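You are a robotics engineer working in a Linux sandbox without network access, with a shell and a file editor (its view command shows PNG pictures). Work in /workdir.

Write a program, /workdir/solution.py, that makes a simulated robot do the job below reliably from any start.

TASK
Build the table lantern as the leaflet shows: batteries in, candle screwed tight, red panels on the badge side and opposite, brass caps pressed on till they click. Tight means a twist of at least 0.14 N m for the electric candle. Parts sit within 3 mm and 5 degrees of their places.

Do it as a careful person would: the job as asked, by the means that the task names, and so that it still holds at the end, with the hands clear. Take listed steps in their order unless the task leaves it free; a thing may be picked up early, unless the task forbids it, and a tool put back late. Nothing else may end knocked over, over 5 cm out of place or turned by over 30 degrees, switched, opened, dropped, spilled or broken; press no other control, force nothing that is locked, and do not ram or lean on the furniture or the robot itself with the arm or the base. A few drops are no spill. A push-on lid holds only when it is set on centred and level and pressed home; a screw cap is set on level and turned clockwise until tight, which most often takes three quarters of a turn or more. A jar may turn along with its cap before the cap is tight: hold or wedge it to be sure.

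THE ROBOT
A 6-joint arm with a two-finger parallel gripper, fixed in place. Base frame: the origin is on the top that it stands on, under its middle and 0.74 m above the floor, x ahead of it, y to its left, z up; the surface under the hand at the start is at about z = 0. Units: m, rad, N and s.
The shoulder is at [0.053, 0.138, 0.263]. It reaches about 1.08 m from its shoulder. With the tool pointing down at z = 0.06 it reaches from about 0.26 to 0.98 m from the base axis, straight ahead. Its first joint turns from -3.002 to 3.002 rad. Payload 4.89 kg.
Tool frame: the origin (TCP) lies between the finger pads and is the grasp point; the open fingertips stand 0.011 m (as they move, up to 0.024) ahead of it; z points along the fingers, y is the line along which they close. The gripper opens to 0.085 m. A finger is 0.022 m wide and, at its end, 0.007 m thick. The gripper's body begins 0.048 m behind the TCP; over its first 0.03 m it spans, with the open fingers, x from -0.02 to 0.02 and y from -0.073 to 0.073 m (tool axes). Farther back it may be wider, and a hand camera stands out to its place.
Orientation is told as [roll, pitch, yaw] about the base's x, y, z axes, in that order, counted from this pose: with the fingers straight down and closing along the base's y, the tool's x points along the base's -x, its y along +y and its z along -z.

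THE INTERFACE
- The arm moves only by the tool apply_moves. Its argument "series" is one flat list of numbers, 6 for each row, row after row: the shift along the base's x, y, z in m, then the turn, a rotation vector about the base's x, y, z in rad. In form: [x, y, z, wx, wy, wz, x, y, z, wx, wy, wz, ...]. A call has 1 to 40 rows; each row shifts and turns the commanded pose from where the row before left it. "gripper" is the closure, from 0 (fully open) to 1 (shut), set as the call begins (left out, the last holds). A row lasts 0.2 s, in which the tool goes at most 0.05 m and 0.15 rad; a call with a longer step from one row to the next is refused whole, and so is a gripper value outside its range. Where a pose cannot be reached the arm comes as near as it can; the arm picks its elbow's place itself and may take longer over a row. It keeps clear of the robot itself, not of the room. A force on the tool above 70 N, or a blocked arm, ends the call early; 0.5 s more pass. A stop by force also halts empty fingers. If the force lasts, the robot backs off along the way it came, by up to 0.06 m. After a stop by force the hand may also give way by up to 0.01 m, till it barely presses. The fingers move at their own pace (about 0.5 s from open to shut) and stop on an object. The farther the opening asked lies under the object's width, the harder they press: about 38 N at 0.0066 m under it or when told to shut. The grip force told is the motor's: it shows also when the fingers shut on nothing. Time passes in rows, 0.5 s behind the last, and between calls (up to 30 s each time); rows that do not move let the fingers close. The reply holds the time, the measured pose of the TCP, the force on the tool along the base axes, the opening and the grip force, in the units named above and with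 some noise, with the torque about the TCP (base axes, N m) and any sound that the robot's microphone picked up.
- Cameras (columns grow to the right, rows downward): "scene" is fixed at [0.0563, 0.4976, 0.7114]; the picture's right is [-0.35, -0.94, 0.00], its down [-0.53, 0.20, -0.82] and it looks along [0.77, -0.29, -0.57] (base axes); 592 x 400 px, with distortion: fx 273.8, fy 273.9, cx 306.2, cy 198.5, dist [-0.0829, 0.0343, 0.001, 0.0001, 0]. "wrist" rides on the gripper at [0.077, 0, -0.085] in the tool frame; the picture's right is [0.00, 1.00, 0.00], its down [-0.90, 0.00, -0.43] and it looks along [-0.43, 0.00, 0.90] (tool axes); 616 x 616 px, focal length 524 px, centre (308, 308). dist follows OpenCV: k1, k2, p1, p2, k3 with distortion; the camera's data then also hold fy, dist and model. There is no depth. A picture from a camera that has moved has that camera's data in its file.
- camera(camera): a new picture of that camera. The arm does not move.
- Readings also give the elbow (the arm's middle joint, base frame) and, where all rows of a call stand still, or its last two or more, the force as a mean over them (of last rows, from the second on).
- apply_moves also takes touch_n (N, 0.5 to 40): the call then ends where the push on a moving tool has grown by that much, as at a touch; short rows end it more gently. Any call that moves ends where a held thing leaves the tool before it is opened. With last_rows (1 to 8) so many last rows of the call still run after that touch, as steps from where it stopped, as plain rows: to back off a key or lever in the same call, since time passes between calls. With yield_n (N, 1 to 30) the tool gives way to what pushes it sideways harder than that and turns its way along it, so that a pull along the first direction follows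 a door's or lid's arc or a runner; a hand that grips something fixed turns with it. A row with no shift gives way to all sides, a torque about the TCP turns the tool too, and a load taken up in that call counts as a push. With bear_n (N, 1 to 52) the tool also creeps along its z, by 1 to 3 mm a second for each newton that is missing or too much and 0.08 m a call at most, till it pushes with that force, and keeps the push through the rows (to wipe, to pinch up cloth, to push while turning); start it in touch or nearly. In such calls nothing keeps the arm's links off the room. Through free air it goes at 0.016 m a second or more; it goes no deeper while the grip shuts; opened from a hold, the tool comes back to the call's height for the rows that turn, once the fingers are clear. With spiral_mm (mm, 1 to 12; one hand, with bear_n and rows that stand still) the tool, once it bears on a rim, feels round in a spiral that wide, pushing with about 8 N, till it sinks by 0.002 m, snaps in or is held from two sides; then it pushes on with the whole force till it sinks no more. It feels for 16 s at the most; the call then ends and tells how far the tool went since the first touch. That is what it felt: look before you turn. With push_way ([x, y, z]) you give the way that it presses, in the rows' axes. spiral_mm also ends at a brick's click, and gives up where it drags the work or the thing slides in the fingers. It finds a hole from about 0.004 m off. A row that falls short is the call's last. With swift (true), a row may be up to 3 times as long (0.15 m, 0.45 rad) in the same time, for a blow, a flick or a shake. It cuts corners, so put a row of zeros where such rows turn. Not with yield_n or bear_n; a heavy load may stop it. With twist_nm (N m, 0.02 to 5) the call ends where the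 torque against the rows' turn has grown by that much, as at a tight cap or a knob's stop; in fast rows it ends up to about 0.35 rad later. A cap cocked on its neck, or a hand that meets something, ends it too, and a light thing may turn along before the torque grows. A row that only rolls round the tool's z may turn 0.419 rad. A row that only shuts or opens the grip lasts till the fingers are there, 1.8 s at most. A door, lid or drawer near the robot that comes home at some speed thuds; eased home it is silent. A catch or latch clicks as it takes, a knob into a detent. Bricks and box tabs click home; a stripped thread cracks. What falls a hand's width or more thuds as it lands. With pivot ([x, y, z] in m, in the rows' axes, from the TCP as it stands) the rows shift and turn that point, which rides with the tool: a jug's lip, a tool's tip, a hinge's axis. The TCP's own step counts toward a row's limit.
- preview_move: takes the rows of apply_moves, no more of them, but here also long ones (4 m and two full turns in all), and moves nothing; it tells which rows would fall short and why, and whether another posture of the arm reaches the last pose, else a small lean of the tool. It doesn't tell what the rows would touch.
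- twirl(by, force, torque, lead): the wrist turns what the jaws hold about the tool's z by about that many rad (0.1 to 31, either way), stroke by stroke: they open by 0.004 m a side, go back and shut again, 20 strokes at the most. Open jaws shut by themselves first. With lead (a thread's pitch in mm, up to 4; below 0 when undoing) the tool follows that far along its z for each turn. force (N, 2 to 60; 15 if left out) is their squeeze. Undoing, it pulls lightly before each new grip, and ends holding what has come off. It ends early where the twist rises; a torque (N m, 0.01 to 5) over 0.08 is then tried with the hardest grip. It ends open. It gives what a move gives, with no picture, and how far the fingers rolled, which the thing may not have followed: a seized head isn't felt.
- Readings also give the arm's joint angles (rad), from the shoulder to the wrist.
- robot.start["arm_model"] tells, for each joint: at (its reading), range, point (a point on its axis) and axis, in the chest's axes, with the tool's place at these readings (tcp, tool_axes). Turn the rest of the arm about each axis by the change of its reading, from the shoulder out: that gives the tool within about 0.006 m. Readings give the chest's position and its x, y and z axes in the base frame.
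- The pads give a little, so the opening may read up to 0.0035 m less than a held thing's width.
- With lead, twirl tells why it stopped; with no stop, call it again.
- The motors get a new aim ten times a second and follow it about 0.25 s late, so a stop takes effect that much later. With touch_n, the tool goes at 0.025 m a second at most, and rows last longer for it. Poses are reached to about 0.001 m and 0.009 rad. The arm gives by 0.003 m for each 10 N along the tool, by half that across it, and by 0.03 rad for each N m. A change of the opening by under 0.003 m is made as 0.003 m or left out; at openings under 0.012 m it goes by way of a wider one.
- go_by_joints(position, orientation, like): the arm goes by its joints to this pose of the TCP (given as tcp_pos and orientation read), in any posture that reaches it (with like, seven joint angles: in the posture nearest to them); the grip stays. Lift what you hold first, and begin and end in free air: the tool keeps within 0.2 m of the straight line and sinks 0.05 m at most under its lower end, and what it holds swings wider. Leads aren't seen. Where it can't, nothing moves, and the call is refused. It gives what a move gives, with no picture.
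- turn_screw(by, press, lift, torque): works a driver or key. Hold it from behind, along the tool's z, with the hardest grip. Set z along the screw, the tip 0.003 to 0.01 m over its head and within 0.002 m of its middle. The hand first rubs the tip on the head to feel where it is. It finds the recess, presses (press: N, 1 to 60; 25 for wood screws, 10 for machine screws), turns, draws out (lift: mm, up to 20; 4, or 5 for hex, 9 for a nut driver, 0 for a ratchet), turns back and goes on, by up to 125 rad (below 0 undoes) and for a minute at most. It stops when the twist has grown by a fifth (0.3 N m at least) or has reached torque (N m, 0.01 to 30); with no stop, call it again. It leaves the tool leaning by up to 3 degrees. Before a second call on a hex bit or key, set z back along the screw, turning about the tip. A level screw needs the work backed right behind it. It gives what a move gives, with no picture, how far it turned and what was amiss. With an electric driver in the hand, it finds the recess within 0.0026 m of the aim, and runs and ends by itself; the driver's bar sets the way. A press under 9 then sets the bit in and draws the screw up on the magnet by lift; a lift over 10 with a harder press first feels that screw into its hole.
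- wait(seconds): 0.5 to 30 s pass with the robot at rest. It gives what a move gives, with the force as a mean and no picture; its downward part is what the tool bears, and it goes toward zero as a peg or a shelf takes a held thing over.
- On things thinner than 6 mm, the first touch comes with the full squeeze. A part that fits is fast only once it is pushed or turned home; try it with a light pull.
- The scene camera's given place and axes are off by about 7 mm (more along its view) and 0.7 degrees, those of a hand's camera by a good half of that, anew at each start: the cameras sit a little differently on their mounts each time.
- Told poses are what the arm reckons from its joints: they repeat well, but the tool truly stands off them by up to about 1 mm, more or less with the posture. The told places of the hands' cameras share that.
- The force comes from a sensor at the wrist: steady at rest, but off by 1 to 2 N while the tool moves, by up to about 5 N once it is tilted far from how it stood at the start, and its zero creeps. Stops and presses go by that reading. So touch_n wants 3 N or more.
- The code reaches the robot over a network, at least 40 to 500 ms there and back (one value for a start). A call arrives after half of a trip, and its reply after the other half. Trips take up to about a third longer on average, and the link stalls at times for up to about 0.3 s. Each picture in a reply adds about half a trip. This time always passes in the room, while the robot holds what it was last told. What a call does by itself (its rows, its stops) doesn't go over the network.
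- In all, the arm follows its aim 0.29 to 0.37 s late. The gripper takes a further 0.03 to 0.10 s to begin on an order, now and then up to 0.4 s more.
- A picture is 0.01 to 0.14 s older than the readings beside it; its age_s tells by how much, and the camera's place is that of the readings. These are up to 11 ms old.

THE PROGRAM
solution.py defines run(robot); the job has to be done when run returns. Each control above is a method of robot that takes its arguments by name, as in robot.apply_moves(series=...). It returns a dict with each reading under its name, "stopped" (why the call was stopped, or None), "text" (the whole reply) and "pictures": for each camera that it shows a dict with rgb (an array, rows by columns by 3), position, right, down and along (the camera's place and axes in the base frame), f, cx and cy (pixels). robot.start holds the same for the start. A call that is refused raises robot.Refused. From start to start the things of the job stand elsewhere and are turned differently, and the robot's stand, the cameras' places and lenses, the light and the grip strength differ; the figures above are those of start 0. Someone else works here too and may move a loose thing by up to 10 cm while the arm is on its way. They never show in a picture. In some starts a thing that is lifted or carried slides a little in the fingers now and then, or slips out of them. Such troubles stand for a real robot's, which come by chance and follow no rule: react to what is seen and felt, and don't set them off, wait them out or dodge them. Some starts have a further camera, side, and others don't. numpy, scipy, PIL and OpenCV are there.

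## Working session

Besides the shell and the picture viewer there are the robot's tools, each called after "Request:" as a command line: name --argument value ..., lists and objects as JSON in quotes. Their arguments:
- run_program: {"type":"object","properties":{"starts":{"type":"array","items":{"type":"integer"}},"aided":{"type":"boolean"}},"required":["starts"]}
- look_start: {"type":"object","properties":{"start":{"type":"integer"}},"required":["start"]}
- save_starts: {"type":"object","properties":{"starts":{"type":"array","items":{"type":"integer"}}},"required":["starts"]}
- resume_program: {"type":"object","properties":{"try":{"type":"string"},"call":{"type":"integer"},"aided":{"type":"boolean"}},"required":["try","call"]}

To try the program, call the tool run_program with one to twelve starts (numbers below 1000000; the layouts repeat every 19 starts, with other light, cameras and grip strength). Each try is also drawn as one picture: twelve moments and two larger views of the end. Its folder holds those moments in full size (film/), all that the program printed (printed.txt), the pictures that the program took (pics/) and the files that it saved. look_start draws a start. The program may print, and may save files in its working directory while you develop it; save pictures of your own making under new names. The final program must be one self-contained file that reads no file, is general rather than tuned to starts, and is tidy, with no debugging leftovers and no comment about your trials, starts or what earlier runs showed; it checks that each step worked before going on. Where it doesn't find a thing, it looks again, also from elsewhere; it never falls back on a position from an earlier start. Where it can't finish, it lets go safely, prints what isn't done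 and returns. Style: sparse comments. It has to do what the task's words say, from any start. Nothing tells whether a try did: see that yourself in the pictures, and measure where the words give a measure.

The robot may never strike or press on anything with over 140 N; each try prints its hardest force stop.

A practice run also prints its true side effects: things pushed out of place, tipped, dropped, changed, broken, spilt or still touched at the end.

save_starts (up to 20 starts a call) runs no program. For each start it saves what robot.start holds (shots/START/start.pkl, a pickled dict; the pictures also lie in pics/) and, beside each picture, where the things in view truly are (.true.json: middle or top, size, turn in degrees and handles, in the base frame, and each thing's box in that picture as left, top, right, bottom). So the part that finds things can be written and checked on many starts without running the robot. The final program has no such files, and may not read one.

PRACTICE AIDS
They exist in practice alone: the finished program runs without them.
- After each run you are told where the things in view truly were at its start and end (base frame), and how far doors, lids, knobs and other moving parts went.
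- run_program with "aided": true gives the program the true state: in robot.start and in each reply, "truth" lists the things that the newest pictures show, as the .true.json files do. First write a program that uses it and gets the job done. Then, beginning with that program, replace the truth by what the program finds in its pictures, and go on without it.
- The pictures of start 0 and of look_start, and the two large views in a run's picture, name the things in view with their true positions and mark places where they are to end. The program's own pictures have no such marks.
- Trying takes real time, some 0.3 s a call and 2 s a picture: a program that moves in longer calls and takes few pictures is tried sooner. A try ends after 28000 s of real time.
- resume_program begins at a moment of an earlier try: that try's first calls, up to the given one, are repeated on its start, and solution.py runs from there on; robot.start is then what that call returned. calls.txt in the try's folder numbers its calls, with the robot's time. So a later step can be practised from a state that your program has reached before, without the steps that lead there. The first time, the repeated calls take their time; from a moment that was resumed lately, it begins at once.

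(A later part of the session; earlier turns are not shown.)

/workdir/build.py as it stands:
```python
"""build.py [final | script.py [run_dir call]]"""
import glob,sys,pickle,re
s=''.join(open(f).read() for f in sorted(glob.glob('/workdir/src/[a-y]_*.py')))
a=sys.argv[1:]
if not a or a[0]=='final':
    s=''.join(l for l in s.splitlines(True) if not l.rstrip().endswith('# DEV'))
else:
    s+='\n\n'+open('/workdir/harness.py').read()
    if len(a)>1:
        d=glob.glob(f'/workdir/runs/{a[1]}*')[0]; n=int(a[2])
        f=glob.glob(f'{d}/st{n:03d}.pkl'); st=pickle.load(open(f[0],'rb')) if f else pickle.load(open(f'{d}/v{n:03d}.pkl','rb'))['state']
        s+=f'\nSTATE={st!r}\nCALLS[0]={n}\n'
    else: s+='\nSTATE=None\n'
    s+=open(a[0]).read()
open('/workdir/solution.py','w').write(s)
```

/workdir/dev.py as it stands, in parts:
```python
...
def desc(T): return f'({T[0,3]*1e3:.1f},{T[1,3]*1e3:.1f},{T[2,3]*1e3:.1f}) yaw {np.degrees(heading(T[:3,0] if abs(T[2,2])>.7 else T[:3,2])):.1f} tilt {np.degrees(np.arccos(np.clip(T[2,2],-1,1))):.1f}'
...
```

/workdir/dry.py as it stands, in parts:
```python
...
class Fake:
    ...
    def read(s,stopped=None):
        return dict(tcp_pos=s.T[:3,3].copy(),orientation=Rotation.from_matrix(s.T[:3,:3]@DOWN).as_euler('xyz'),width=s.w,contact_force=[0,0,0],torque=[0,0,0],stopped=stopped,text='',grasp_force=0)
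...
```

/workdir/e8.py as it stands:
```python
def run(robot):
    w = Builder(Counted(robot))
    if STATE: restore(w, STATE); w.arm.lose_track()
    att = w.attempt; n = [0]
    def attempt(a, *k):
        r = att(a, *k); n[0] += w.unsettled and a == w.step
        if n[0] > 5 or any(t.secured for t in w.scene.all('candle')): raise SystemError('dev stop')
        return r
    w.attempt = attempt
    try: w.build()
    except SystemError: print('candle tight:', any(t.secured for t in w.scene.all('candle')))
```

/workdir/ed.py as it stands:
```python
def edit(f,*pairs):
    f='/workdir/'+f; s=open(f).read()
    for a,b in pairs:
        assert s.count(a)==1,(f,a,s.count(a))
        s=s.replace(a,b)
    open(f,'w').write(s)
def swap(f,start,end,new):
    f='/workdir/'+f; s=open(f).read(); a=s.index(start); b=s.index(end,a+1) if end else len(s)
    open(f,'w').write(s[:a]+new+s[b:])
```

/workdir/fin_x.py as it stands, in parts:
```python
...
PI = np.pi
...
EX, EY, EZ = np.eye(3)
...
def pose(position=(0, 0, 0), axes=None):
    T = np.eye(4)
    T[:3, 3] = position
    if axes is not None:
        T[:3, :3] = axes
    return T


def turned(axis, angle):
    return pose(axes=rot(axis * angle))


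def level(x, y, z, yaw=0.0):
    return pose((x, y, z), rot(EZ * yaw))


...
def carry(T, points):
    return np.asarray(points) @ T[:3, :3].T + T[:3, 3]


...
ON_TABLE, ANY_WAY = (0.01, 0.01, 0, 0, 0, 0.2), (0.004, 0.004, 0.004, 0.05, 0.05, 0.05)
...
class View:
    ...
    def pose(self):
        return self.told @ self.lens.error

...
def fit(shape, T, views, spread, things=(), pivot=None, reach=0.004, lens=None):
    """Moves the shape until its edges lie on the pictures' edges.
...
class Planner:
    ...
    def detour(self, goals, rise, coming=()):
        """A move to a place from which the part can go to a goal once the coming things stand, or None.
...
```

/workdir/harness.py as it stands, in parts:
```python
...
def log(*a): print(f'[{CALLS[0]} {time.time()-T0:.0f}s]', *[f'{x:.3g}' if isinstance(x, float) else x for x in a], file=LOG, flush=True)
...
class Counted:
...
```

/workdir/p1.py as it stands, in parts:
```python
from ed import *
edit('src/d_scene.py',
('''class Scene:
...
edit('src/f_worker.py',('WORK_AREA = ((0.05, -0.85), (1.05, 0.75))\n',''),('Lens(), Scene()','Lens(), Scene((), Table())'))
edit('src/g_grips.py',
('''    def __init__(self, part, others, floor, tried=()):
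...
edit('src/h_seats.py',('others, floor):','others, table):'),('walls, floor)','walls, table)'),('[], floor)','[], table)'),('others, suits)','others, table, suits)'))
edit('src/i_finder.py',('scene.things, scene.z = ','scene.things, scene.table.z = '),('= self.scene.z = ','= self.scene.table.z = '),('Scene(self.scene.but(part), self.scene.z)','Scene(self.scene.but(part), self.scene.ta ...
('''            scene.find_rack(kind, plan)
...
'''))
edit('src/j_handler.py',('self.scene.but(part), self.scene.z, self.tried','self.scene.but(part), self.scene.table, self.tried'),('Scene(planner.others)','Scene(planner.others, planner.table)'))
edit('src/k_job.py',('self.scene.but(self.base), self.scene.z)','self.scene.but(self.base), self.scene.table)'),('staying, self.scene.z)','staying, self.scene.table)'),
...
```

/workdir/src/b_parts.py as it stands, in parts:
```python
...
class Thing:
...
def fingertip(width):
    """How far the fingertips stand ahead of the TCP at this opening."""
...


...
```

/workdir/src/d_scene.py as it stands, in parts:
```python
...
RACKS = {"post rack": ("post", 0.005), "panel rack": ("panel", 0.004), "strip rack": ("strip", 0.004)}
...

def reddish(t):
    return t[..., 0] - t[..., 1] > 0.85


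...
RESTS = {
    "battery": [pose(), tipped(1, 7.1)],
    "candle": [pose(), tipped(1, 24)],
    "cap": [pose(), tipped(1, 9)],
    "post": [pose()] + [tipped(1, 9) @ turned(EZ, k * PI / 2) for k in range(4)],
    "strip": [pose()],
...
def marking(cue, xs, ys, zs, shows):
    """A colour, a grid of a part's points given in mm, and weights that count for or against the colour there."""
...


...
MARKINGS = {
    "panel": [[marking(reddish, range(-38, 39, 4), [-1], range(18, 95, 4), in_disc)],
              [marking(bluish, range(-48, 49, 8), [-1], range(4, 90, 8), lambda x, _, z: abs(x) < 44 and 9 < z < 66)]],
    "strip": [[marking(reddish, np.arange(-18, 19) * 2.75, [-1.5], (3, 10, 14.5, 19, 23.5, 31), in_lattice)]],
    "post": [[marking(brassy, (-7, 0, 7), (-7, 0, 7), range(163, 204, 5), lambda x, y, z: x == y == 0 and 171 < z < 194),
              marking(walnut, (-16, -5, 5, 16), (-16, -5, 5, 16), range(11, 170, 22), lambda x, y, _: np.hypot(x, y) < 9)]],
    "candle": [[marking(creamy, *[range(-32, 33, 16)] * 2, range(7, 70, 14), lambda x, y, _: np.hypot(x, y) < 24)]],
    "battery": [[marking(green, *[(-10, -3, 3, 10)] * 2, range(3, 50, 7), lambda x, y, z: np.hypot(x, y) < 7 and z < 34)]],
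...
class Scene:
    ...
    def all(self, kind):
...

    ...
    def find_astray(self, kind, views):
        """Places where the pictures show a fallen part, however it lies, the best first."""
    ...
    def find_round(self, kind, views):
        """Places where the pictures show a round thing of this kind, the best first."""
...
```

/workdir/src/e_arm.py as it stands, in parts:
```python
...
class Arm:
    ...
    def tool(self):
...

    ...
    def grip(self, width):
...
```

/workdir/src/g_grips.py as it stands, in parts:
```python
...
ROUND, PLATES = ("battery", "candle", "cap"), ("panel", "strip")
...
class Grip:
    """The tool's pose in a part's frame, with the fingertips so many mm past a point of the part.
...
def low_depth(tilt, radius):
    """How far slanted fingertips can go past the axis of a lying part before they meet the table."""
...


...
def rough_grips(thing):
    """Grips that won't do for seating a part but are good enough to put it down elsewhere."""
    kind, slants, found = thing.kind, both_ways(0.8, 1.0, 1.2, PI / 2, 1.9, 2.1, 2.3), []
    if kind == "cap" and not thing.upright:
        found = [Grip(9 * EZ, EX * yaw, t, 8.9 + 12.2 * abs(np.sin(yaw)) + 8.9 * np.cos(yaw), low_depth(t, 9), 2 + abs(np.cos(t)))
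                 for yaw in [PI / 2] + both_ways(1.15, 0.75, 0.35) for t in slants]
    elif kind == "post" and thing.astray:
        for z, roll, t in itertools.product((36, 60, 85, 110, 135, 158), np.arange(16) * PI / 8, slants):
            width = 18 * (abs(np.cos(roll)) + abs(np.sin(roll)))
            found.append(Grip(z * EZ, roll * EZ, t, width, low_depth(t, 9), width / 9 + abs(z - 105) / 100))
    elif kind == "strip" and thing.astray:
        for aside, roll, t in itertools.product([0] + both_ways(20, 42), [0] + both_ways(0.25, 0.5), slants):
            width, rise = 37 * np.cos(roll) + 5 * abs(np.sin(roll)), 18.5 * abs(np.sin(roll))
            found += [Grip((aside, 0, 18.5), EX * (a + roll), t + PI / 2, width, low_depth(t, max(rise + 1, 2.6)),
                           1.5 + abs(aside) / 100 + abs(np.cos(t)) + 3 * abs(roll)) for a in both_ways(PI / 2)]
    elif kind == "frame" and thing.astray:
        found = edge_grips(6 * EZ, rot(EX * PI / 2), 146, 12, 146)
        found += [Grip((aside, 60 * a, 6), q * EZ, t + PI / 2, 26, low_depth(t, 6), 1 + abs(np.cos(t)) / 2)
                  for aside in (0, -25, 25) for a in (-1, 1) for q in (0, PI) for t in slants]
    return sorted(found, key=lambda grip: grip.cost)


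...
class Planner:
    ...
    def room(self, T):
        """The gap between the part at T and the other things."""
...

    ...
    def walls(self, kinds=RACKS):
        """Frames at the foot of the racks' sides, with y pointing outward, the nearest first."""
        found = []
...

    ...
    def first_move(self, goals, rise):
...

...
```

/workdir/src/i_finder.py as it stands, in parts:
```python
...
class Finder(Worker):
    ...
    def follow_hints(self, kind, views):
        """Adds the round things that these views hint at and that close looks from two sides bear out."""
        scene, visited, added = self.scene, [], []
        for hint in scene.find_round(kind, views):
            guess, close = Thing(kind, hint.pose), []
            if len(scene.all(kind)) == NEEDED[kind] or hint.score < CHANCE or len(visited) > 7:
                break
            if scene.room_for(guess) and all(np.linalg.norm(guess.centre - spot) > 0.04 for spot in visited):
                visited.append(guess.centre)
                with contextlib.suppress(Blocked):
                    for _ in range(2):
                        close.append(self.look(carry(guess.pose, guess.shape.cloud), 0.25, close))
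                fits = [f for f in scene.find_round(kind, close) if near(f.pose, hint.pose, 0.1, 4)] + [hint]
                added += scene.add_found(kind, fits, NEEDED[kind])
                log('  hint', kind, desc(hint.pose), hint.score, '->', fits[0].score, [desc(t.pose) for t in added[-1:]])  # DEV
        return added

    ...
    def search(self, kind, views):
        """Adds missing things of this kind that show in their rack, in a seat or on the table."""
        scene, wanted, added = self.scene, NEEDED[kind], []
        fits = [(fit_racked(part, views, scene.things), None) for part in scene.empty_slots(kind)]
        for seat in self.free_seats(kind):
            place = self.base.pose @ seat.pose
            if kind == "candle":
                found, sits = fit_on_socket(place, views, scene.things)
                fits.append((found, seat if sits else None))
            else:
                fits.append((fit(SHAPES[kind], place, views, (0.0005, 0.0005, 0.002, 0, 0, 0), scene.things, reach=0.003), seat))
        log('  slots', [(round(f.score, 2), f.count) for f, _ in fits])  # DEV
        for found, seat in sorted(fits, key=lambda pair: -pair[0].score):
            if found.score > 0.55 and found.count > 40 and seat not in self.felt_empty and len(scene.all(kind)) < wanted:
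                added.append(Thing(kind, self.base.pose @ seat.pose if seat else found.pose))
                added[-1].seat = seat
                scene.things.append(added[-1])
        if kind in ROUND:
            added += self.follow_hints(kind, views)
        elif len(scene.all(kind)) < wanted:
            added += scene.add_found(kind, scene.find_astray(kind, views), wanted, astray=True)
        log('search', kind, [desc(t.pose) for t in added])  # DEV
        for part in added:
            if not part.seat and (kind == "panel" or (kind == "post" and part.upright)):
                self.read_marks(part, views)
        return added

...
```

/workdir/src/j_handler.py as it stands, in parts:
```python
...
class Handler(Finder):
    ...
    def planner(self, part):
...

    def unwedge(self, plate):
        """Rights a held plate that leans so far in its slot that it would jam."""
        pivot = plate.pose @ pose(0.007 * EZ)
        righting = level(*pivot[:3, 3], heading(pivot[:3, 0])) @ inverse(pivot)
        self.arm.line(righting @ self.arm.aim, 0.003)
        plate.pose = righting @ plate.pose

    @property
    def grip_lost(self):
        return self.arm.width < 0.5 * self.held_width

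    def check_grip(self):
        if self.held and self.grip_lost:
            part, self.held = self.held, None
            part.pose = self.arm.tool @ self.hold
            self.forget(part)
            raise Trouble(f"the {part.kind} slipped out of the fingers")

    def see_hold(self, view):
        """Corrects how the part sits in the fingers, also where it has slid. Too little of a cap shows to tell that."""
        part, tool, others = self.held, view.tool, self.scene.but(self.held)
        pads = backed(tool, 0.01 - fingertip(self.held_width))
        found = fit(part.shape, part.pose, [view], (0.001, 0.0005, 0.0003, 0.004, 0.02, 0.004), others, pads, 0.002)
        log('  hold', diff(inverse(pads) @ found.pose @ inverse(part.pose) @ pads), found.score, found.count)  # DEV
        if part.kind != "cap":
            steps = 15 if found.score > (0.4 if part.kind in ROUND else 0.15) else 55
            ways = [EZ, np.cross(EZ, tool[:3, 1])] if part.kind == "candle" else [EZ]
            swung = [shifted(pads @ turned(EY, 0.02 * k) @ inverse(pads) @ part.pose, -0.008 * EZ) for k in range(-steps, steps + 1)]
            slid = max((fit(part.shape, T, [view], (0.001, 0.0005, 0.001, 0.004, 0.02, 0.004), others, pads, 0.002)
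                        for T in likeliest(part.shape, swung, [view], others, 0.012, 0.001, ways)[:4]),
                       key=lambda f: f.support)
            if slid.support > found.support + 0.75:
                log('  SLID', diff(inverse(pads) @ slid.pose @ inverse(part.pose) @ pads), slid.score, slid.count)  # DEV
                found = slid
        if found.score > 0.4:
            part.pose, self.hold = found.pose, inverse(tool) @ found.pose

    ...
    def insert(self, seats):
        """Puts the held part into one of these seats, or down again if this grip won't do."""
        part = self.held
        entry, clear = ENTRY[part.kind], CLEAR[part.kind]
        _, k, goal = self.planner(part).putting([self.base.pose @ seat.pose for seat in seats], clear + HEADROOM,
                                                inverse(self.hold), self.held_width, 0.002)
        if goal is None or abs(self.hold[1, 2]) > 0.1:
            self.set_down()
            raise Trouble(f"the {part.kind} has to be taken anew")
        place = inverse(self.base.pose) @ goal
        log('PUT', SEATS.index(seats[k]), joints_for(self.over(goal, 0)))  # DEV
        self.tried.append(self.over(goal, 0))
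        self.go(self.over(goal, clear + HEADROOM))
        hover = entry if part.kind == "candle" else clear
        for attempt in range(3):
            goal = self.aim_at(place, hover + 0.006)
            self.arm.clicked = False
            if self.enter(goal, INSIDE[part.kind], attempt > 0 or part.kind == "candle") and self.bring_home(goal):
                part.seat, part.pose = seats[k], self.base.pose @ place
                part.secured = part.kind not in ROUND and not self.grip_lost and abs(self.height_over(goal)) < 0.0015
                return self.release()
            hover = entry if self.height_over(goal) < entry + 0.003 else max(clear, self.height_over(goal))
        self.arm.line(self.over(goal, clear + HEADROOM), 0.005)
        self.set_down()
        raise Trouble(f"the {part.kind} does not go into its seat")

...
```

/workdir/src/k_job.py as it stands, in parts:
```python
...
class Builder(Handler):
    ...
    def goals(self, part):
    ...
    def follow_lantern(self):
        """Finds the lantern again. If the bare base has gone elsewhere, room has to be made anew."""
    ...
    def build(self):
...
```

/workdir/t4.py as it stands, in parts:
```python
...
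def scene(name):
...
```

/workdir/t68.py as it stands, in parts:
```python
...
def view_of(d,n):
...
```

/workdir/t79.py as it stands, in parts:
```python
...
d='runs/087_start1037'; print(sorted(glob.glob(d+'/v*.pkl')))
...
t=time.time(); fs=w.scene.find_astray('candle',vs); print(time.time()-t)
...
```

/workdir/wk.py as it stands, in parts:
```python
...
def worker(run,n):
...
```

View /workdir/v/a.png

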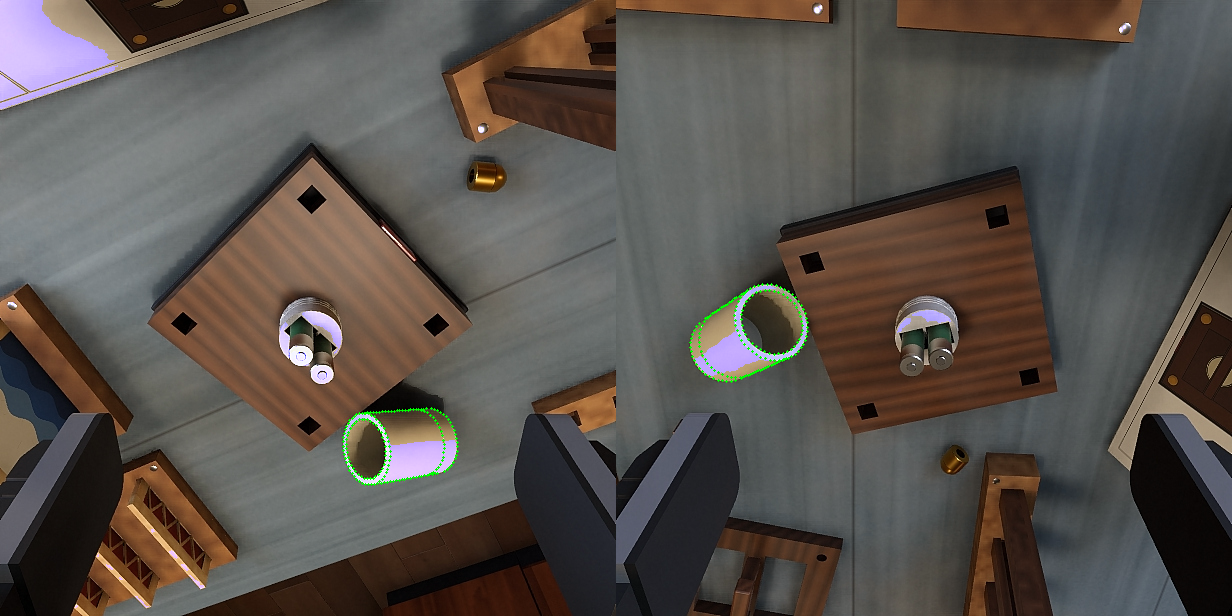

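```bash
cd /workdir && python3 - <<'E'
from ed import edit
edit('src/d_scene.py',('''def reddish(t):''','''def waxy(t):
    return (t[..., 1] > -0.1) & (t[..., 0] - t[..., 2] > 0.15) & (t[..., 0] - t[..., 1] < 0.36)


def reddish(t):'''),('marking(creamy, *','marking(waxy, *'))
edit('src/i_finder.py',('''0.1, 4)] + [hint]
''','''0.1, 4)]
                if fit(guess.shape, hint.pose, close, ON_TABLE, scene.things).support > -1:
                    fits.append(hint)
'''),('''        elif len(scene.all(kind)) < wanted:
''','''        if kind in MARKINGS and len(scene.all(kind)) < wanted:
'''))
E
python3 t79.py; cat > t80.py <<'E'
"""any-attitude search for battery and candle: finds real ones, and no ghosts when they are masked as known"""
from t72 import *
def one(d):
    L=open(d+'/log.txt').read().splitlines(); out=d[5:]
    for kind in ('candle','battery'):
        h=[l for l in L if f'hint {kind}' in l]
        if not h: return
        nh=int(h[0][1:].split()[0]); ns=sorted(int(f[-7:-4]) for f in glob.glob(d+'/v???.pkl')); late=[n for n in ns if n>nh+30]; ns=[n for n in ns if n<=nh]
        if len(ns)<10: return
        w,_=view_of(d,ns[-1]); vs=[view_of(d,n)[1] for n in ns]
        for v in vs: v.lens=w.lens
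        real=Thing(kind,w.scene.find_round(kind,vs[-2:])[0].pose)
        fs=w.scene.find_astray(kind,vs[-2:])
        out+=f' {kind} '+(f'{np.linalg.norm(Thing(kind,fs[0].pose).centre-real.centre)*1e3:.1f}mm {fs[0].pose[:3,2]@real.pose[:3,2]:.3f} s{fs[0].score:.2f} m{fs[0].match:.2f}' if fs else 'none')
        w2,_=view_of(d,int(next(l for l in L if ' confirm ' in l)[1:].split()[0]))
        w.scene.things+=w2.scene.all(kind)
        out+=' ghosts '+str([(round(f.score,2),round(float(f.match),2)) for f in w.scene.find_astray(kind,vs[:10]) if f.score>.41 and all(np.linalg.norm(Thing(kind,f.pose).centre-t.centre)>.03 for t in w.scene.all(kind))][:1])
    return out
if __name__=='__main__':
    with Pool(2) as p:
        for r in p.map(one,[d for d in sorted(glob.glob('runs/05[2-5]*')) if os.path.exists(d+'/log.txt')][:20]):
            if r: print(r)
E
time python3 t80.py
```

```text
['runs/087_start1037/v139.pkl', 'runs/087_start1037/v141.pkl', 'runs/087_start1037/v143.pkl', 'runs/087_start1037/v145.pkl']
1.8366045951843262
(761.8,-310.5,74.1) yaw 42.4 tilt 119.4 0.81 351 0.42
(805.7,-270.5,40.9) yaw -137.7 tilt 61.0 0.57 452 0.42
(805.7,-270.5,40.9) yaw -137.7 tilt 61.0 0.57 453 0.41
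052_start171 candle 0.0mm 1.000 s0.78 m0.59 ghosts [] battery none ghosts []
052_start172 candle none ghosts [] battery none ghosts []
052_start173 candle 0.5mm 1.000 s0.73 m0.57 ghosts [] battery 0.3mm 1.000 s0.77 m0.56 ghosts []
052_start174 candle none ghosts [] battery none ghosts []
052_start175 candle 0.1mm 1.000 s0.67 m0.57 ghosts [] battery 1.0mm 1.000 s0.72 m0.53 ghosts []
052_start176 candle 0.1mm 1.000 s0.78 m0.54 ghosts [] battery 0.2mm 1.000 s0.77 m0.49 ghosts []
053_start177 candle 0.2mm 1.000 s0.76 m0.61 ghosts [] battery 8.6mm -0.933 s0.71 m0.80 ghosts []
053_start178 candle 0.1mm 1.000 s0.74 m0.55 ghosts [] battery none ghosts []
053_start179 candle 0.3mm 1.000 s0.73 m0.61 ghosts [] battery 59.6mm -0.945 s0.55 m0.52 ghosts []
053_start180 candle none ghosts [] battery 0.9mm 1.000 s0.62 m0.38 ghosts []
053_start181 candle 0.2mm 1.000 s0.80 m0.51 ghosts [] battery 0.2mm 1.000 s0.75 m0.51 ghosts []
053_start182 candle 0.4mm 1.000 s0.72 m0.62 ghosts [] battery none ghosts []
054_start183 candle none ghosts [] battery 0.7mm 1.000 s0.64 m0.54 ghosts []
054_start184 candle 0.1mm 1.000 s0.70 m0.61 ghosts [] battery none ghosts []
054_start185 candle 0.2mm 1.000 s0.75 m0.56 ghosts [] battery none ghosts []
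054_start186 candle 0.2mm 1.000 s0.70 m0.45 ghosts [] battery 0.3mm 1.000 s0.76 m0.53 ghosts []
054_start187 candle none ghosts [] battery 0.5mm 1.000 s0.80 m0.53 ghosts []
054_start188 candle none ghosts [] battery 149.3mm 1.000 s0.66 m0.50 ghosts []
055_start189 candle 0.1mm 1.000 s0.71 m0.59 ghosts [] battery none ghosts []
055_start190 candle none ghosts [] battery none ghosts []
real	4m15.065s
user	7m57.291s
sys	0m1.270s
```

```bash
cd /workdir && sed -i '/^    "battery": \[\[marking(green/d' src/d_scene.py && sed -i "s/'->', fits\[0\].score,/'->', max([f.score for f in fits], default=0.0),/" src/i_finder.py && tail -12 runs/087*/calls.txt | head -5; ls runs/087*/st*; python3 build.py e8.py 087 136
```

```text
133 296.5 s apply_moves
134 301.8 s apply_moves
135 304.7 s apply_moves
136 306.5 s apply_moves
137 310.6 s apply_moves
runs/087_start1037/st136.pkl
runs/087_start1037/st145.pkl
```

Request:
resume_program --try "087_start1037" --call 135 --aided true

```text
start 1037: the program ran to its end; ended at 331 s after 10 calls; force stops 0; side effects: none; picture: runs/089_start1037/film.png
truly, at the start (base frame, m): lantern base middle [0.668, -0.306, 0.048], turned -162.0 degrees; lantern battery middle [0.81, -0.438, 0.045], turned 70.0 degrees; lantern battery middle [0.753, -0.154, 0.045], turned -74.0 degrees; grooved post middle [0.59, -0.148, 0.122], turned 90.0 degrees; grooved post middle [0.59, -0.092, 0.122], turned 180.0 degrees; grooved post middle [0.59, -0.038, 0.122], turned 90.0 degrees; grooved post middle [0.59, 0.017, 0.122], turned 0.0 degrees; red paper panel middle [0.63, -0.665, 0.08], turned 180.0 degrees; lattice strip middle [0.795, -0.663, 0.043], turned 180.0 degrees; blue paper panel middle [0.63, -0.61, 0.08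], turned -180.0 degrees; lattice strip middle [0.795, -0.608, 0.043], turned 180.0 degrees; red paper panel middle [0.63, -0.555, 0.08], turned 180.0 degrees; lattice strip middle [0.795, -0.553, 0.043], turned 180.0 degrees; blue paper panel middle [0.63, -0.495, 0.08], turned -180.0 degrees; lattice strip middle [0.795, -0.498, 0.043], turned 180.0 degrees; lantern top frame middle [0.815, -0.006, 0.045], turned 78.0 degrees
truly, at the end (base frame, m): lantern base middle [0.668, -0.306, 0.048], turned -162.0 degrees; lantern battery middle [0.676, -0.303, 0.08], turned -91.0 degrees; lantern battery middle [0.661, -0.308, 0.081], turned 124.0 degrees; grooved post middle [0.59, -0.092, 0.122], turned 180.0 degrees; grooved post middle [0.59, -0.038, 0.122], turned 90.0 degrees; grooved post middle [0.59, 0.017, 0.122], turned 0.0 degrees; red paper panel middle [0.63, -0.665, 0.08], turned 180.0 degrees; lattice strip middle [0.795, -0.663, 0.043], turned 180.0 degrees; blue paper panel middle [0.63, -0.61, 0.08], turned -180.0 degrees; lattice strip middle [0.795, -0.608, 0.043], turned 180.0 degrees; red paper panel middle [0.63, -0.555, 0.08], turned 180.0 degrees; lattice strip middle [0.795, -0.553, 0.043], turned 180.0 degrees; blue paper panel middle [0.629, -0.503, 0.08], turned -180.0 degrees; lattice strip middle [0.795, -0.498, 0.043], turned 180.0 degrees; lantern top frame middle [0.815, -0.006, 0.045], turned 78.0 degrees; electric candle middle [0.556, -0.301, 0.044], turned -3.0 degrees
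setback: no candle can be reached
setback: no candle can be reached
setback: no candle can be reached
setback: no candle can be reached
setback: no candle can be reached
setback: no candle can be reached
candle tight: False
```

```bash
cd /workdir && cut -c1-140 runs/089*/log.txt
```

```text
[142 27s]   slots [(0.2, 399)]
[146 40s]   hint candle (553.6,-347.4,44.0) yaw 87.4 tilt 90.0 0.677 -> 0.688 ['(553.6,-347.5,44.0) yaw 87.3 tilt 90.0']
[146 40s] search candle ['(553.6,-347.5,44.0) yaw 87.3 tilt 90.0']
[146 42s] SETBACK no candle can be reached
[146 43s] SETBACK no candle can be reached
[146 45s] SETBACK no candle can be reached
[146 46s] SETBACK no candle can be reached
[146 48s] SETBACK no candle can be reached
[146 50s] SETBACK no candle can be reached
```

```bash
cd /workdir && python3 - <<'E'
from ed import edit
edit('src/g_grips.py',('''    elif kind == "post" and thing.astray:
''','''    elif kind == "battery" and not thing.upright:
        found = [Grip((0, aside, 25), EX * PI / 2, t, 50, low_depth(t, 7), 2 + abs(np.cos(t)) + abs(aside) / 20)
                 for aside in (0, -7, 7) for t in slants]
    elif kind == "candle" and not thing.upright:
        found = [Grip(35 * EZ, EX * PI / 2, t, 70, -7.5, 2 + abs(np.cos(t))) for t in slants]
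    elif kind == "post" and thing.astray:
'''))
edit('src/j_handler.py',('''        if part.kind != "cap":
            steps''','''        if part.kind not in ROUND or (part.kind != "cap" and self.held_by_sides):
            steps'''),('''    def check_grip(self):''','''    @property
    def held_by_sides(self):
        return abs(self.hold[1, 2]) < 0.1

    def check_grip(self):'''),('if goal is None or abs(self.hold[1, 2]) > 0.1:','if goal is None or not self.held_by_sides:'))
E
cat > t81.py <<'E'
from wk import *
w=worker('089',146); c=w.scene.all('candle')[0]
def tell(c):
    t=time.time(); m=w.planner(c).first_move(*w.goals(c))
    print(c.kind,desc(c.pose),m and (round(m.cost,2),m.grip.width,m.tool[:3,2].round(2),None if m.end is None else desc(m.end)),round(time.time()-t,1))
tell(c)
c.pose=level(.7618,-.3105,.0741,np.radians(42.4))@turned(EY,np.radians(119.4)); c.astray=True; tell(c)
c.pose=level(.7618,-.3105,.0781,np.radians(42.4))@turned(EY,np.radians(125)); tell(c)
c.astray=False
for wall in w.planner(c).walls(list(RACKS)+['base'])[:14]:
    c.pose=wall@pose((-.035,.0245,0))@RESTS['candle'][1]
    if w.planner(c).room(c.pose)>-.001: tell(c)
w.scene.things.remove(c); b=w.scene.all('battery')[0]; b.seat=None
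for wall in w.planner(b).walls(list(RACKS)+['base'])[:14]:
    b.pose=wall@pose((-.025,.0072,0))@RESTS['battery'][1]
    if w.planner(b).room(b.pose)>-.001: tell(b)
E
time python3 t81.py
```

```text
candle (553.6,-347.5,44.0) yaw 87.3 tilt 90.0 (np.float64(2.15), np.float64(0.07), array([-0.3 ,  0.01, -0.96]), '(626.3,128.9,44.0) yaw 60.0 tilt 90.0') 1.2
candle (761.8,-310.5,74.1) yaw 42.4 tilt 119.4 (np.float64(1.07), np.float64(0.048), array([-0.37, -0.71, -0.6 ]), None) 0.2
candle (761.8,-310.5,78.1) yaw 42.4 tilt 125.0 (np.float64(0.23), np.float64(0.048), array([-0.52, -0.48, -0.71]), '(626.3,128.9,44.0) yaw 60.0 tilt 90.0') 1.2
candle (754.7,-240.8,44.0) yaw -72.2 tilt 90.0 (np.float64(2.0), np.float64(0.07), array([-0., -0., -1.]), '(626.3,128.9,44.0) yaw 60.0 tilt 90.0') 1.0
candle (769.4,-286.5,44.0) yaw -72.2 tilt 90.0 (np.float64(2.0), np.float64(0.07), array([-0., -0., -1.]), '(626.3,128.9,44.0) yaw 60.0 tilt 90.0') 0.9
candle (740.1,-195.1,44.0) yaw -72.2 tilt 90.0 (np.float64(2.0), np.float64(0.07), array([-0., -0., -1.]), '(626.3,128.9,44.0) yaw 60.0 tilt 90.0') 1.0
candle (759.7,-450.4,44.0) yaw -0.1 tilt 90.0 (np.float64(0.74), np.float64(0.048), array([-0.  , -0.3 , -0.96]), '(626.3,128.9,44.0) yaw 60.0 tilt 90.0') 1.1
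candle (725.7,-450.4,44.0) yaw -0.1 tilt 90.0 (np.float64(1.66), np.float64(0.048), array([-0.36, -0.28, -0.89]), None) 0.4
candle (793.7,-450.4,44.0) yaw -0.1 tilt 90.0 (np.float64(0.74), np.float64(0.048), array([-0.  , -0.3 , -0.96]), '(626.3,128.9,44.0) yaw 60.0 tilt 90.0') 1.1
candle (778.1,-377.7,44.0) yaw -162.2 tilt 90.0 (np.float64(2.0), np.float64(0.07), array([-0.,  0., -1.]), '(626.3,128.9,44.0) yaw 60.0 tilt 90.0') 1.0
candle (732.4,-392.3,44.0) yaw -162.2 tilt 90.0 (np.float64(2.0), np.float64(0.07), array([-0.,  0., -1.]), '(626.3,128.9,44.0) yaw 60.0 tilt 90.0') 1.1
candle (648.9,-203.8,44.0) yaw 17.8 tilt 90.0 (np.float64(2.0), np.float64(0.07), array([ 0., -0., -1.]), '(626.3,128.9,44.0) yaw 60.0 tilt 90.0') 1.1
candle (629.3,-451.1,44.0) yaw -0.1 tilt 90.0 (np.float64(1.32), np.float64(0.048), array([-0.54, -0.25, -0.8 ]), None) 0.2
candle (603.2,-218.5,44.0) yaw 17.8 tilt 90.0 (np.float64(2.31), np.float64(0.07), array([-0.09,  0.28, -0.96]), '(626.3,128.9,44.0) yaw 60.0 tilt 90.0') 1.1
candle (595.3,-451.1,44.0) yaw -0.1 tilt 90.0 (np.float64(2.0), np.float64(0.07), array([ 0., -0., -1.]), '(626.3,128.9,44.0) yaw 60.0 tilt 90.0') 1.0
candle (625.0,-193.9,44.0) yaw 180.0 tilt 90.0 (np.float64(2.0), np.float64(0.07), array([ 0.  ,  0.3 , -0.96]), '(626.3,128.9,44.0) yaw 60.0 tilt 90.0') 1.1
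battery (615.0,-176.6,27.1) yaw 180.0 tilt 90.0 (np.float64(3.13), np.float64(0.05), array([ 0.  ,  0.32, -0.95]), '(624.9,170.0,27.1) yaw 0.0 tilt 90.0') 0.5
battery (639.3,-468.4,27.1) yaw -0.1 tilt 90.0 (np.float64(2.85), np.float64(0.05), array([-0.  , -0.32, -0.95]), '(624.9,170.0,27.1) yaw 0.0 tilt 90.0') 0.4
battery (605.3,-468.4,27.1) yaw -0.1 tilt 90.0 (np.float64(2.85), np.float64(0.05), array([-0.  , -0.32, -0.95]), '(624.9,170.0,27.1) yaw 0.0 tilt 90.0') 0.4
battery (741.3,-255.6,27.1) yaw -72.2 tilt 90.0 (np.float64(2.63), np.float64(0.05), array([-0., -0., -1.]), '(624.9,170.0,27.1) yaw 0.0 tilt 90.0') 0.4
battery (571.3,-468.3,27.1) yaw -0.1 tilt 90.0 (np.float64(2.85), np.float64(0.05), array([-0.  , -0.32, -0.95]), '(624.9,170.0,27.1) yaw 0.0 tilt 90.0') 0.4
battery (726.7,-209.9,27.1) yaw -72.2 tilt 90.0 (np.float64(2.63), np.float64(0.05), array([-0., -0., -1.]), '(624.9,170.0,27.1) yaw 0.0 tilt 90.0') 0.4
battery (756.0,-301.3,27.1) yaw -72.2 tilt 90.0 (np.float64(2.63), np.float64(0.05), array([-0., -0., -1.]), '(624.9,170.0,27.1) yaw 0.0 tilt 90.0') 0.4
battery (717.6,-378.9,27.1) yaw -162.2 tilt 90.0 (np.float64(2.63), np.float64(0.05), array([-0.,  0., -1.]), '(624.9,170.0,27.1) yaw 0.0 tilt 90.0') 0.4
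battery (618.0,-231.9,27.1) yaw 17.8 tilt 90.0 None 0.2
battery (735.7,-467.7,27.1) yaw -0.1 tilt 90.0 (np.float64(2.63), np.float64(0.05), array([ 0., -0., -1.]), '(624.9,170.0,27.1) yaw 0.0 tilt 90.0') 0.4
battery (663.7,-217.2,27.1) yaw 17.8 tilt 90.0 (np.float64(2.63), np.float64(0.05), array([ 0., -0., -1.]), '(624.9,170.0,27.1) yaw 0.0 tilt 90.0') 0.4
battery (763.3,-364.2,27.1) yaw -162.2 tilt 90.0 (np.float64(2.63), np.float64(0.05), array([-0.,  0., -1.]), '(624.9,170.0,27.1) yaw 0.0 tilt 90.0') 0.4
battery (594.3,-355.2,27.1) yaw 107.8 tilt 90.0 (np.float64(2.63), np.float64(0.05), array([ 0.,  0., -1.]), '(624.9,170.0,27.1) yaw 0.0 tilt 90.0') 0.4
battery (671.9,-393.6,27.1) yaw -162.2 tilt 90.0 None 0.2
real	0m20.712s
user	0m20.687s
sys	0m0.067s
```

```bash
cd /workdir && python3 build.py e8.py 087 136
```

```text
(no output)
```

Request:
resume_program --try "087_start1037" --call 135 --aided true

```text
start 1037: the program ran to its end; ended at 441 s after 52 calls; force stops 0; side effects: none; picture: runs/090_start1037/film.png
truly, at the start (base frame, m): lantern base middle [0.668, -0.306, 0.048], turned -162.0 degrees; lantern battery middle [0.81, -0.438, 0.045], turned 70.0 degrees; lantern battery middle [0.753, -0.154, 0.045], turned -74.0 degrees; grooved post middle [0.59, -0.148, 0.122], turned 90.0 degrees; grooved post middle [0.59, -0.092, 0.122], turned 180.0 degrees; grooved post middle [0.59, -0.038, 0.122], turned 90.0 degrees; grooved post middle [0.59, 0.017, 0.122], turned 0.0 degrees; red paper panel middle [0.63, -0.665, 0.08], turned 180.0 degrees; lattice strip middle [0.795, -0.663, 0.043], turned 180.0 degrees; blue paper panel middle [0.63, -0.61, 0.08], turned -180.0 degrees; lattice strip middle [0.795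, -0.608, 0.043], turned 180.0 degrees; red paper panel middle [0.63, -0.555, 0.08], turned 180.0 degrees; lattice strip middle [0.795, -0.553, 0.043], turned 180.0 degrees; blue paper panel middle [0.63, -0.495, 0.08], turned -180.0 degrees; lattice strip middle [0.795, -0.498, 0.043], turned 180.0 degrees; lantern top frame middle [0.815, -0.006, 0.045], turned 78.0 degrees
truly, at the end (base frame, m): lantern base middle [0.667, -0.305, 0.048], turned -162.0 degrees; grooved post middle [0.59, -0.038, 0.122], turned 90.0 degrees; grooved post middle [0.59, 0.017, 0.122], turned 0.0 degrees; red paper panel middle [0.63, -0.665, 0.08], turned 180.0 degrees; lattice strip middle [0.795, -0.663, 0.043], turned 180.0 degrees; blue paper panel middle [0.63, -0.61, 0.08], turned -180.0 degrees; lattice strip middle [0.795, -0.608, 0.043], turned 180.0 degrees; red paper panel middle [0.63, -0.555, 0.08], turned 180.0 degrees; lattice strip middle [0.795, -0.553, 0.043], turned 180.0 degrees; blue paper panel middle [0.629, -0.503, 0.08], turned -180.0 degrees; lattice strip middle [0.795, -0.498, 0.043], turned 180.0 degrees; lantern top frame middle [0.815, -0.006, 0.045], turned 78.0 degrees; electric candle middle [0.667, -0.305, 0.103], turned -29.0 degrees; corner cap middle [0.638, -0.166, 0.029], turned 58.0 degrees; lantern leaflet middle [0.379, -0.371, 0.153], turned 80.0 degrees
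candle tight: True
```

```bash
cd /workdir && cut -c1-140 runs/090*/log.txt
```

```text
[142 27s]   slots [(0.19, 398)]
[146 38s]   hint candle (543.6,-383.2,44.0) yaw 84.0 tilt 90.0 0.709 -> 0.728 ['(543.6,-383.2,44.0) yaw 83.9 tilt 90.0']
[146 38s] search candle ['(543.6,-383.2,44.0) yaw 83.9 tilt 90.0']
[146 40s] TAKE candle (543.6,-383.2,44.0) yaw 83.9 tilt 90.0 1.49 [-0.76  0.69  1.65  2.1   1.75  0.94]
[149 44s]   confirm d(0.0,0.1,-0.2)mm r(2,-0,-0) 0.742 211
[151 48s]   gripped 0.048 d(-0.8,-0.9,0.1)mm r(2,4,1) [ 1.  -0.6  0.3] 39.3
[152 50s] DOWN (626.3,128.9,44.0) yaw 60.0 tilt 90.0
[154 58s]   hold d(-0.1,0.1,0.6)mm r(-0,4,-1) 0.736 196
[155 61s]   down d(0.0,0.0,-0.8)mm r(-2,-2,-2) [ 1.  -0.2  1.4]
[157 63s] TAKE candle (626.3,128.9,44.0) yaw 60.0 tilt 90.0 0.0333 [0.26 0.93 1.3  1.62 2.09 2.52]
[160 67s]   confirm d(0.0,-3.6,-0.4)mm r(-3,0,-0) 0.591 218
[162 71s]   gripped 0.0468 d(-0.6,-0.3,-0.7)mm r(-1,-1,-2) [ 0.5 -0.5 -1.4] 39.6
[163 73s] PUT 2 [-0.92  0.77  1.49  1.85  0.87  0.98]
[166 84s]   hold d(-0.1,0.2,1.1)mm r(-0,-2,-0) 0.831 110
[166 84s]   lantern d(-0.2,-0.1,-0.0)mm r(0,0,0) 0.796 107
[167 87s]   lower d(0.0,-0.0,1.6)mm r(1,2,-2) [ 0.5 -0.3  2.8]
[172 95s]   lantern d(0.4,0.2,-0.0)mm r(0,0,-0) 0.736 431
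[172 96s]   candle d(0.0,-0.2,-0.9)mm r(-4,1,-0) 0.771 224
[174 102s]   gripped 0.0472 d(0.1,0.1,-0.6)mm r(0,-2,2) [ 0.1 -0.3  0.3] 38.9
[175 111s] SCREW 5.8 0.05 [ 0.6 -0.7  0.9]
[179 128s] SCREW 11.6 0.04 [ 0.3 -0.8 -0.1]
[184 137s]   twist 12.3 0.19
[185 139s]   twist 12.4 0.22
[185 139s] SCREW 12.4 0.22 [ 0.2 -0.7  0. ]
[188 141s]   lantern d(0.5,-0.2,-0.0)mm r(0,0,-0) 0.784 434
[188 142s]   candle d(-0.0,-0.2,-6.9)mm r(-3,1,0) 0.714 208
```

```bash
cd /workdir && cat > e9.py <<'E'
def run(robot):
    w = Builder(Counted(robot))
    while w.chores: w.attempt(w.step)
    if w.base_moved: w.follow_lantern()
    for part in w.scene.all('candle') + w.scene.all('battery'):
        if part.upright: continue
        p = w.planner(part); p.grips = []
        if part.kind == 'battery': p.rough = [g for g in p.rough if abs(carry(g.tool, fingertip(.05) * EZ)[1]) > .003]
        m = p.detour(*w.goals(part))
        if m:
            w.attempt(w.take, part, m)
            if w.held: w.attempt(w.set_down, m.end)
    att = w.attempt; n = [0]
    def attempt(a, *k):
        r = att(a, *k); n[0] += w.unsettled and a == w.step
        if n[0] > 5 or any(t.secured for t in w.scene.all('candle')): raise SystemError('dev stop')
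        return r
    w.attempt = attempt
    try: w.build()
    except SystemError: print('candle tight:', any(t.secured for t in w.scene.all('candle')))
E
python3 build.py e9.py
```

```text
(no output)
```

Request:
run_program --starts '[201,221,209]' --aided true

```text
start 201: the program ran to its end; ended at 402 s after 172 calls; force stops 0; side effects: none; picture: runs/091_start201/film.png
truly, at the start (base frame, m): lantern base middle [0.668, -0.306, 0.048], turned -162.0 degrees; lantern battery middle [0.81, -0.438, 0.045], turned 70.0 degrees; lantern battery middle [0.753, -0.154, 0.045], turned -74.0 degrees; grooved post middle [0.59, -0.148, 0.122], turned 90.0 degrees; grooved post middle [0.59, -0.092, 0.122], turned 180.0 degrees; grooved post middle [0.59, -0.038, 0.122], turned 90.0 degrees; grooved post middle [0.59, 0.017, 0.122], turned 0.0 degrees; red paper panel middle [0.63, -0.665, 0.08], turned -180.0 degrees; lattice strip middle [0.795, -0.663, 0.043], turned -180.0 degrees; blue paper panel middle [0.63, -0.61, 0.08], turned -180.0 degrees; lattice strip middle [0.795, -0.608, 0.043], turned -180.0 degrees; red paper panel middle [0.63, -0.555, 0.08], turned -180.0 degrees; lattice strip middle [0.795, -0.553, 0.043], turned -180.0 degrees; blue paper panel middle [0.63, -0.495, 0.08], turned -180.0 degrees; lattice strip middle [0.795, -0.498, 0.043], turned -180.0 degrees; lantern top frame middle [0.815, -0.006, 0.045], turned 78.0 degrees
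truly, at the end (base frame, m): lantern base middle [0.667, -0.305, 0.048], turned -162.0 degrees; grooved post middle [0.59, -0.148, 0.122], turned 90.0 degrees; grooved post middle [0.59, -0.092, 0.122], turned 180.0 degrees; grooved post middle [0.59, -0.038, 0.122], turned 90.0 degrees; grooved post middle [0.59, 0.017, 0.122], turned 0.0 degrees; red paper panel middle [0.63, -0.665, 0.08], turned -180.0 degrees; lattice strip middle [0.795, -0.663, 0.043], turned -180.0 degrees; blue paper panel middle [0.63, -0.61, 0.08], turned -180.0 degrees; lattice strip middle [0.795, -0.608, 0.043], turned -180.0 degrees; red paper panel middle [0.63, -0.555, 0.08], turned -180.0 degrees; lattice strip middle [0.795, -0.553, 0.043], turned -180.0 degrees; blue paper panel middle [0.63, -0.495, 0.08], turned -180.0 degrees; lattice strip middle [0.795, -0.498, 0.043], turned -180.0 degrees; lantern top frame middle [0.815, -0.006, 0.045], turned 78.0 degrees; electric candle middle [0.667, -0.305, 0.103], turned -119.0 degrees; corner cap middle [0.55, 0.068, 0.029], turned -39.0 degrees
candle tight: True

start 221: the program ran to its end; ended at 443 s after 199 calls; force stops 0; side effects: none; picture: runs/091_start221/film.png
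truly, at the start (base frame, m): lantern base middle [0.721, -0.385, 0.048], turned 85.0 degrees; lantern battery middle [0.665, -0.246, 0.045], turned 69.0 degrees; lantern battery middle [0.653, -0.173, 0.045], turned -110.0 degrees; grooved post middle [0.54, -0.148, 0.122], turned 90.0 degrees; grooved post middle [0.54, -0.092, 0.122], turned 180.0 degrees; grooved post middle [0.54, -0.038, 0.122], turned 90.0 degrees; grooved post middle [0.54, 0.017, 0.122], turned 0.0 degrees; red paper panel middle [0.58, -0.665, 0.08], turned 180.0 degrees; lattice strip middle [0.745, -0.663, 0.043], turned 180.0 degrees; blue paper panel middle [0.58, -0.61, 0.08], turned -180.0 degrees; lattice strip middle [0.745, -0.608, 0.043], turned 180.0 degrees; red paper panel middle [0.58, -0.555, 0.08], turned 180.0 degrees; lattice strip middle [0.745, -0.553, 0.043], turned 180.0 degrees; blue paper panel middle [0.58, -0.495, 0.08], turned -180.0 degrees; lattice strip middle [0.745, -0.498, 0.043], turned 180.0 degrees; lantern top frame middle [0.707, 0.007, 0.045], turned -61.0 degrees
truly, at the end (base frame, m): lantern base middle [0.722, -0.358, 0.048], turned 85.0 degrees; lantern battery middle [0.722, -0.367, 0.08], turned 155.0 degrees; lantern battery middle [0.724, -0.35, 0.081], turned -43.0 degrees; grooved post middle [0.54, -0.148, 0.122], turned 90.0 degrees; grooved post middle [0.54, -0.092, 0.122], turned 180.0 degrees; grooved post middle [0.54, -0.038, 0.122], turned 90.0 degrees; grooved post middle [0.54, 0.017, 0.122], turned 0.0 degrees; red paper panel middle [0.58, -0.665, 0.08], turned 180.0 degrees; lattice strip middle [0.745, -0.663, 0.043], turned 180.0 degrees; blue paper panel middle [0.58, -0.61, 0.08], turned -180.0 degrees; lattice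 strip middle [0.745, -0.608, 0.043], turned 180.0 degrees; red paper panel middle [0.58, -0.555, 0.08], turned 180.0 degrees; lattice strip middle [0.745, -0.553, 0.043], turned 180.0 degrees; blue paper panel middle [0.58, -0.495, 0.08], turned -180.0 degrees; lattice strip middle [0.745, -0.498, 0.043], turned 180.0 degrees; lantern top frame middle [0.707, 0.007, 0.045], turned -61.0 degrees
setback: stopped in row 7: the held thing left the tool; the commanded pose is now the measured one
setback: the candle slipped out of the fingers
candle tight: True

start 209: the program ran to its end; ended at 568 s after 246 calls; force stops 0; side effects: none; picture: runs/091_start209/film.png
truly, at the start (base frame, m): lantern base middle [0.537, 0.071, 0.028], turned 45.0 degrees; lantern battery middle [0.58, -0.055, 0.025], turned 46.0 degrees; lantern battery middle [0.49, 0.206, 0.025], turned -169.0 degrees; grooved post middle [0.596, 0.256, 0.102], turned 45.0 degrees; grooved post middle [0.635, 0.295, 0.102], turned 135.0 degrees; grooved post middle [0.674, 0.334, 0.102], turned 45.0 degrees; grooved post middle [0.712, 0.373, 0.102], turned -45.0 degrees; red paper panel middle [0.258, -0.138, 0.06], turned 135.0 degrees; lattice strip middle [0.377, -0.253, 0.023], turned 135.0 degrees; blue paper panel middle [0.297, -0.099, 0.06], turned 135.0 degrees; lattice strip middle [0.415, -0.214, 0.023], turned 135.0 degrees; red paper panel middle [0.336, -0.06, 0.06], turned 135.0 degrees; lattice strip middle [0.454, -0.175, 0.023], turned 135.0 degrees; blue paper panel middle [0.378, -0.018, 0.06], turned 135.0 degrees; lattice strip middle [0.493, -0.136, 0.023], turned 135.0 degrees; lantern top frame middle [0.852, 0.232, 0.025], turned -147.0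 degrees
truly, at the end (base frame, m): lantern base middle [0.537, 0.071, 0.028], turned 45.0 degrees; lantern battery middle [0.543, 0.077, 0.061], turned 90.0 degrees; lantern battery middle [0.531, 0.065, 0.06], turned -121.0 degrees; grooved post middle [0.596, 0.256, 0.102], turned 45.0 degrees; grooved post middle [0.635, 0.295, 0.102], turned 135.0 degrees; grooved post middle [0.674, 0.334, 0.102], turned 45.0 degrees; grooved post middle [0.712, 0.373, 0.102], turned -45.0 degrees; red paper panel middle [0.258, -0.138, 0.06], turned 135.0 degrees; lattice strip middle [0.377, -0.253, 0.023], turned 135.0 degrees; blue paper panel middle [0.297, -0.099, 0.06], turned 135.0 degrees; lattice strip middle [0.415, -0.214, 0.023], turned 135.0 degrees; red paper panel middle [0.336, -0.06, 0.06], turned 135.0 degrees; lattice strip middle [0.454, -0.175, 0.023], turned 135.0 degrees; blue paper panel middle [0.378, -0.018, 0.06], turned 135.0 degrees; lattice strip middle [0.493, -0.136, 0.023], turned 135.0 degrees; lantern top frame middle [0.852, 0.232, 0.025], turned -147.0 degrees
setback: stopped in row 4: the held thing left the tool; the commanded pose is now the measured one
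setback: the battery slipped out of the fingers
setback: a pose is out of reach
setback: no free way for the arm
setback: no free way for the arm
candle tight: True
```

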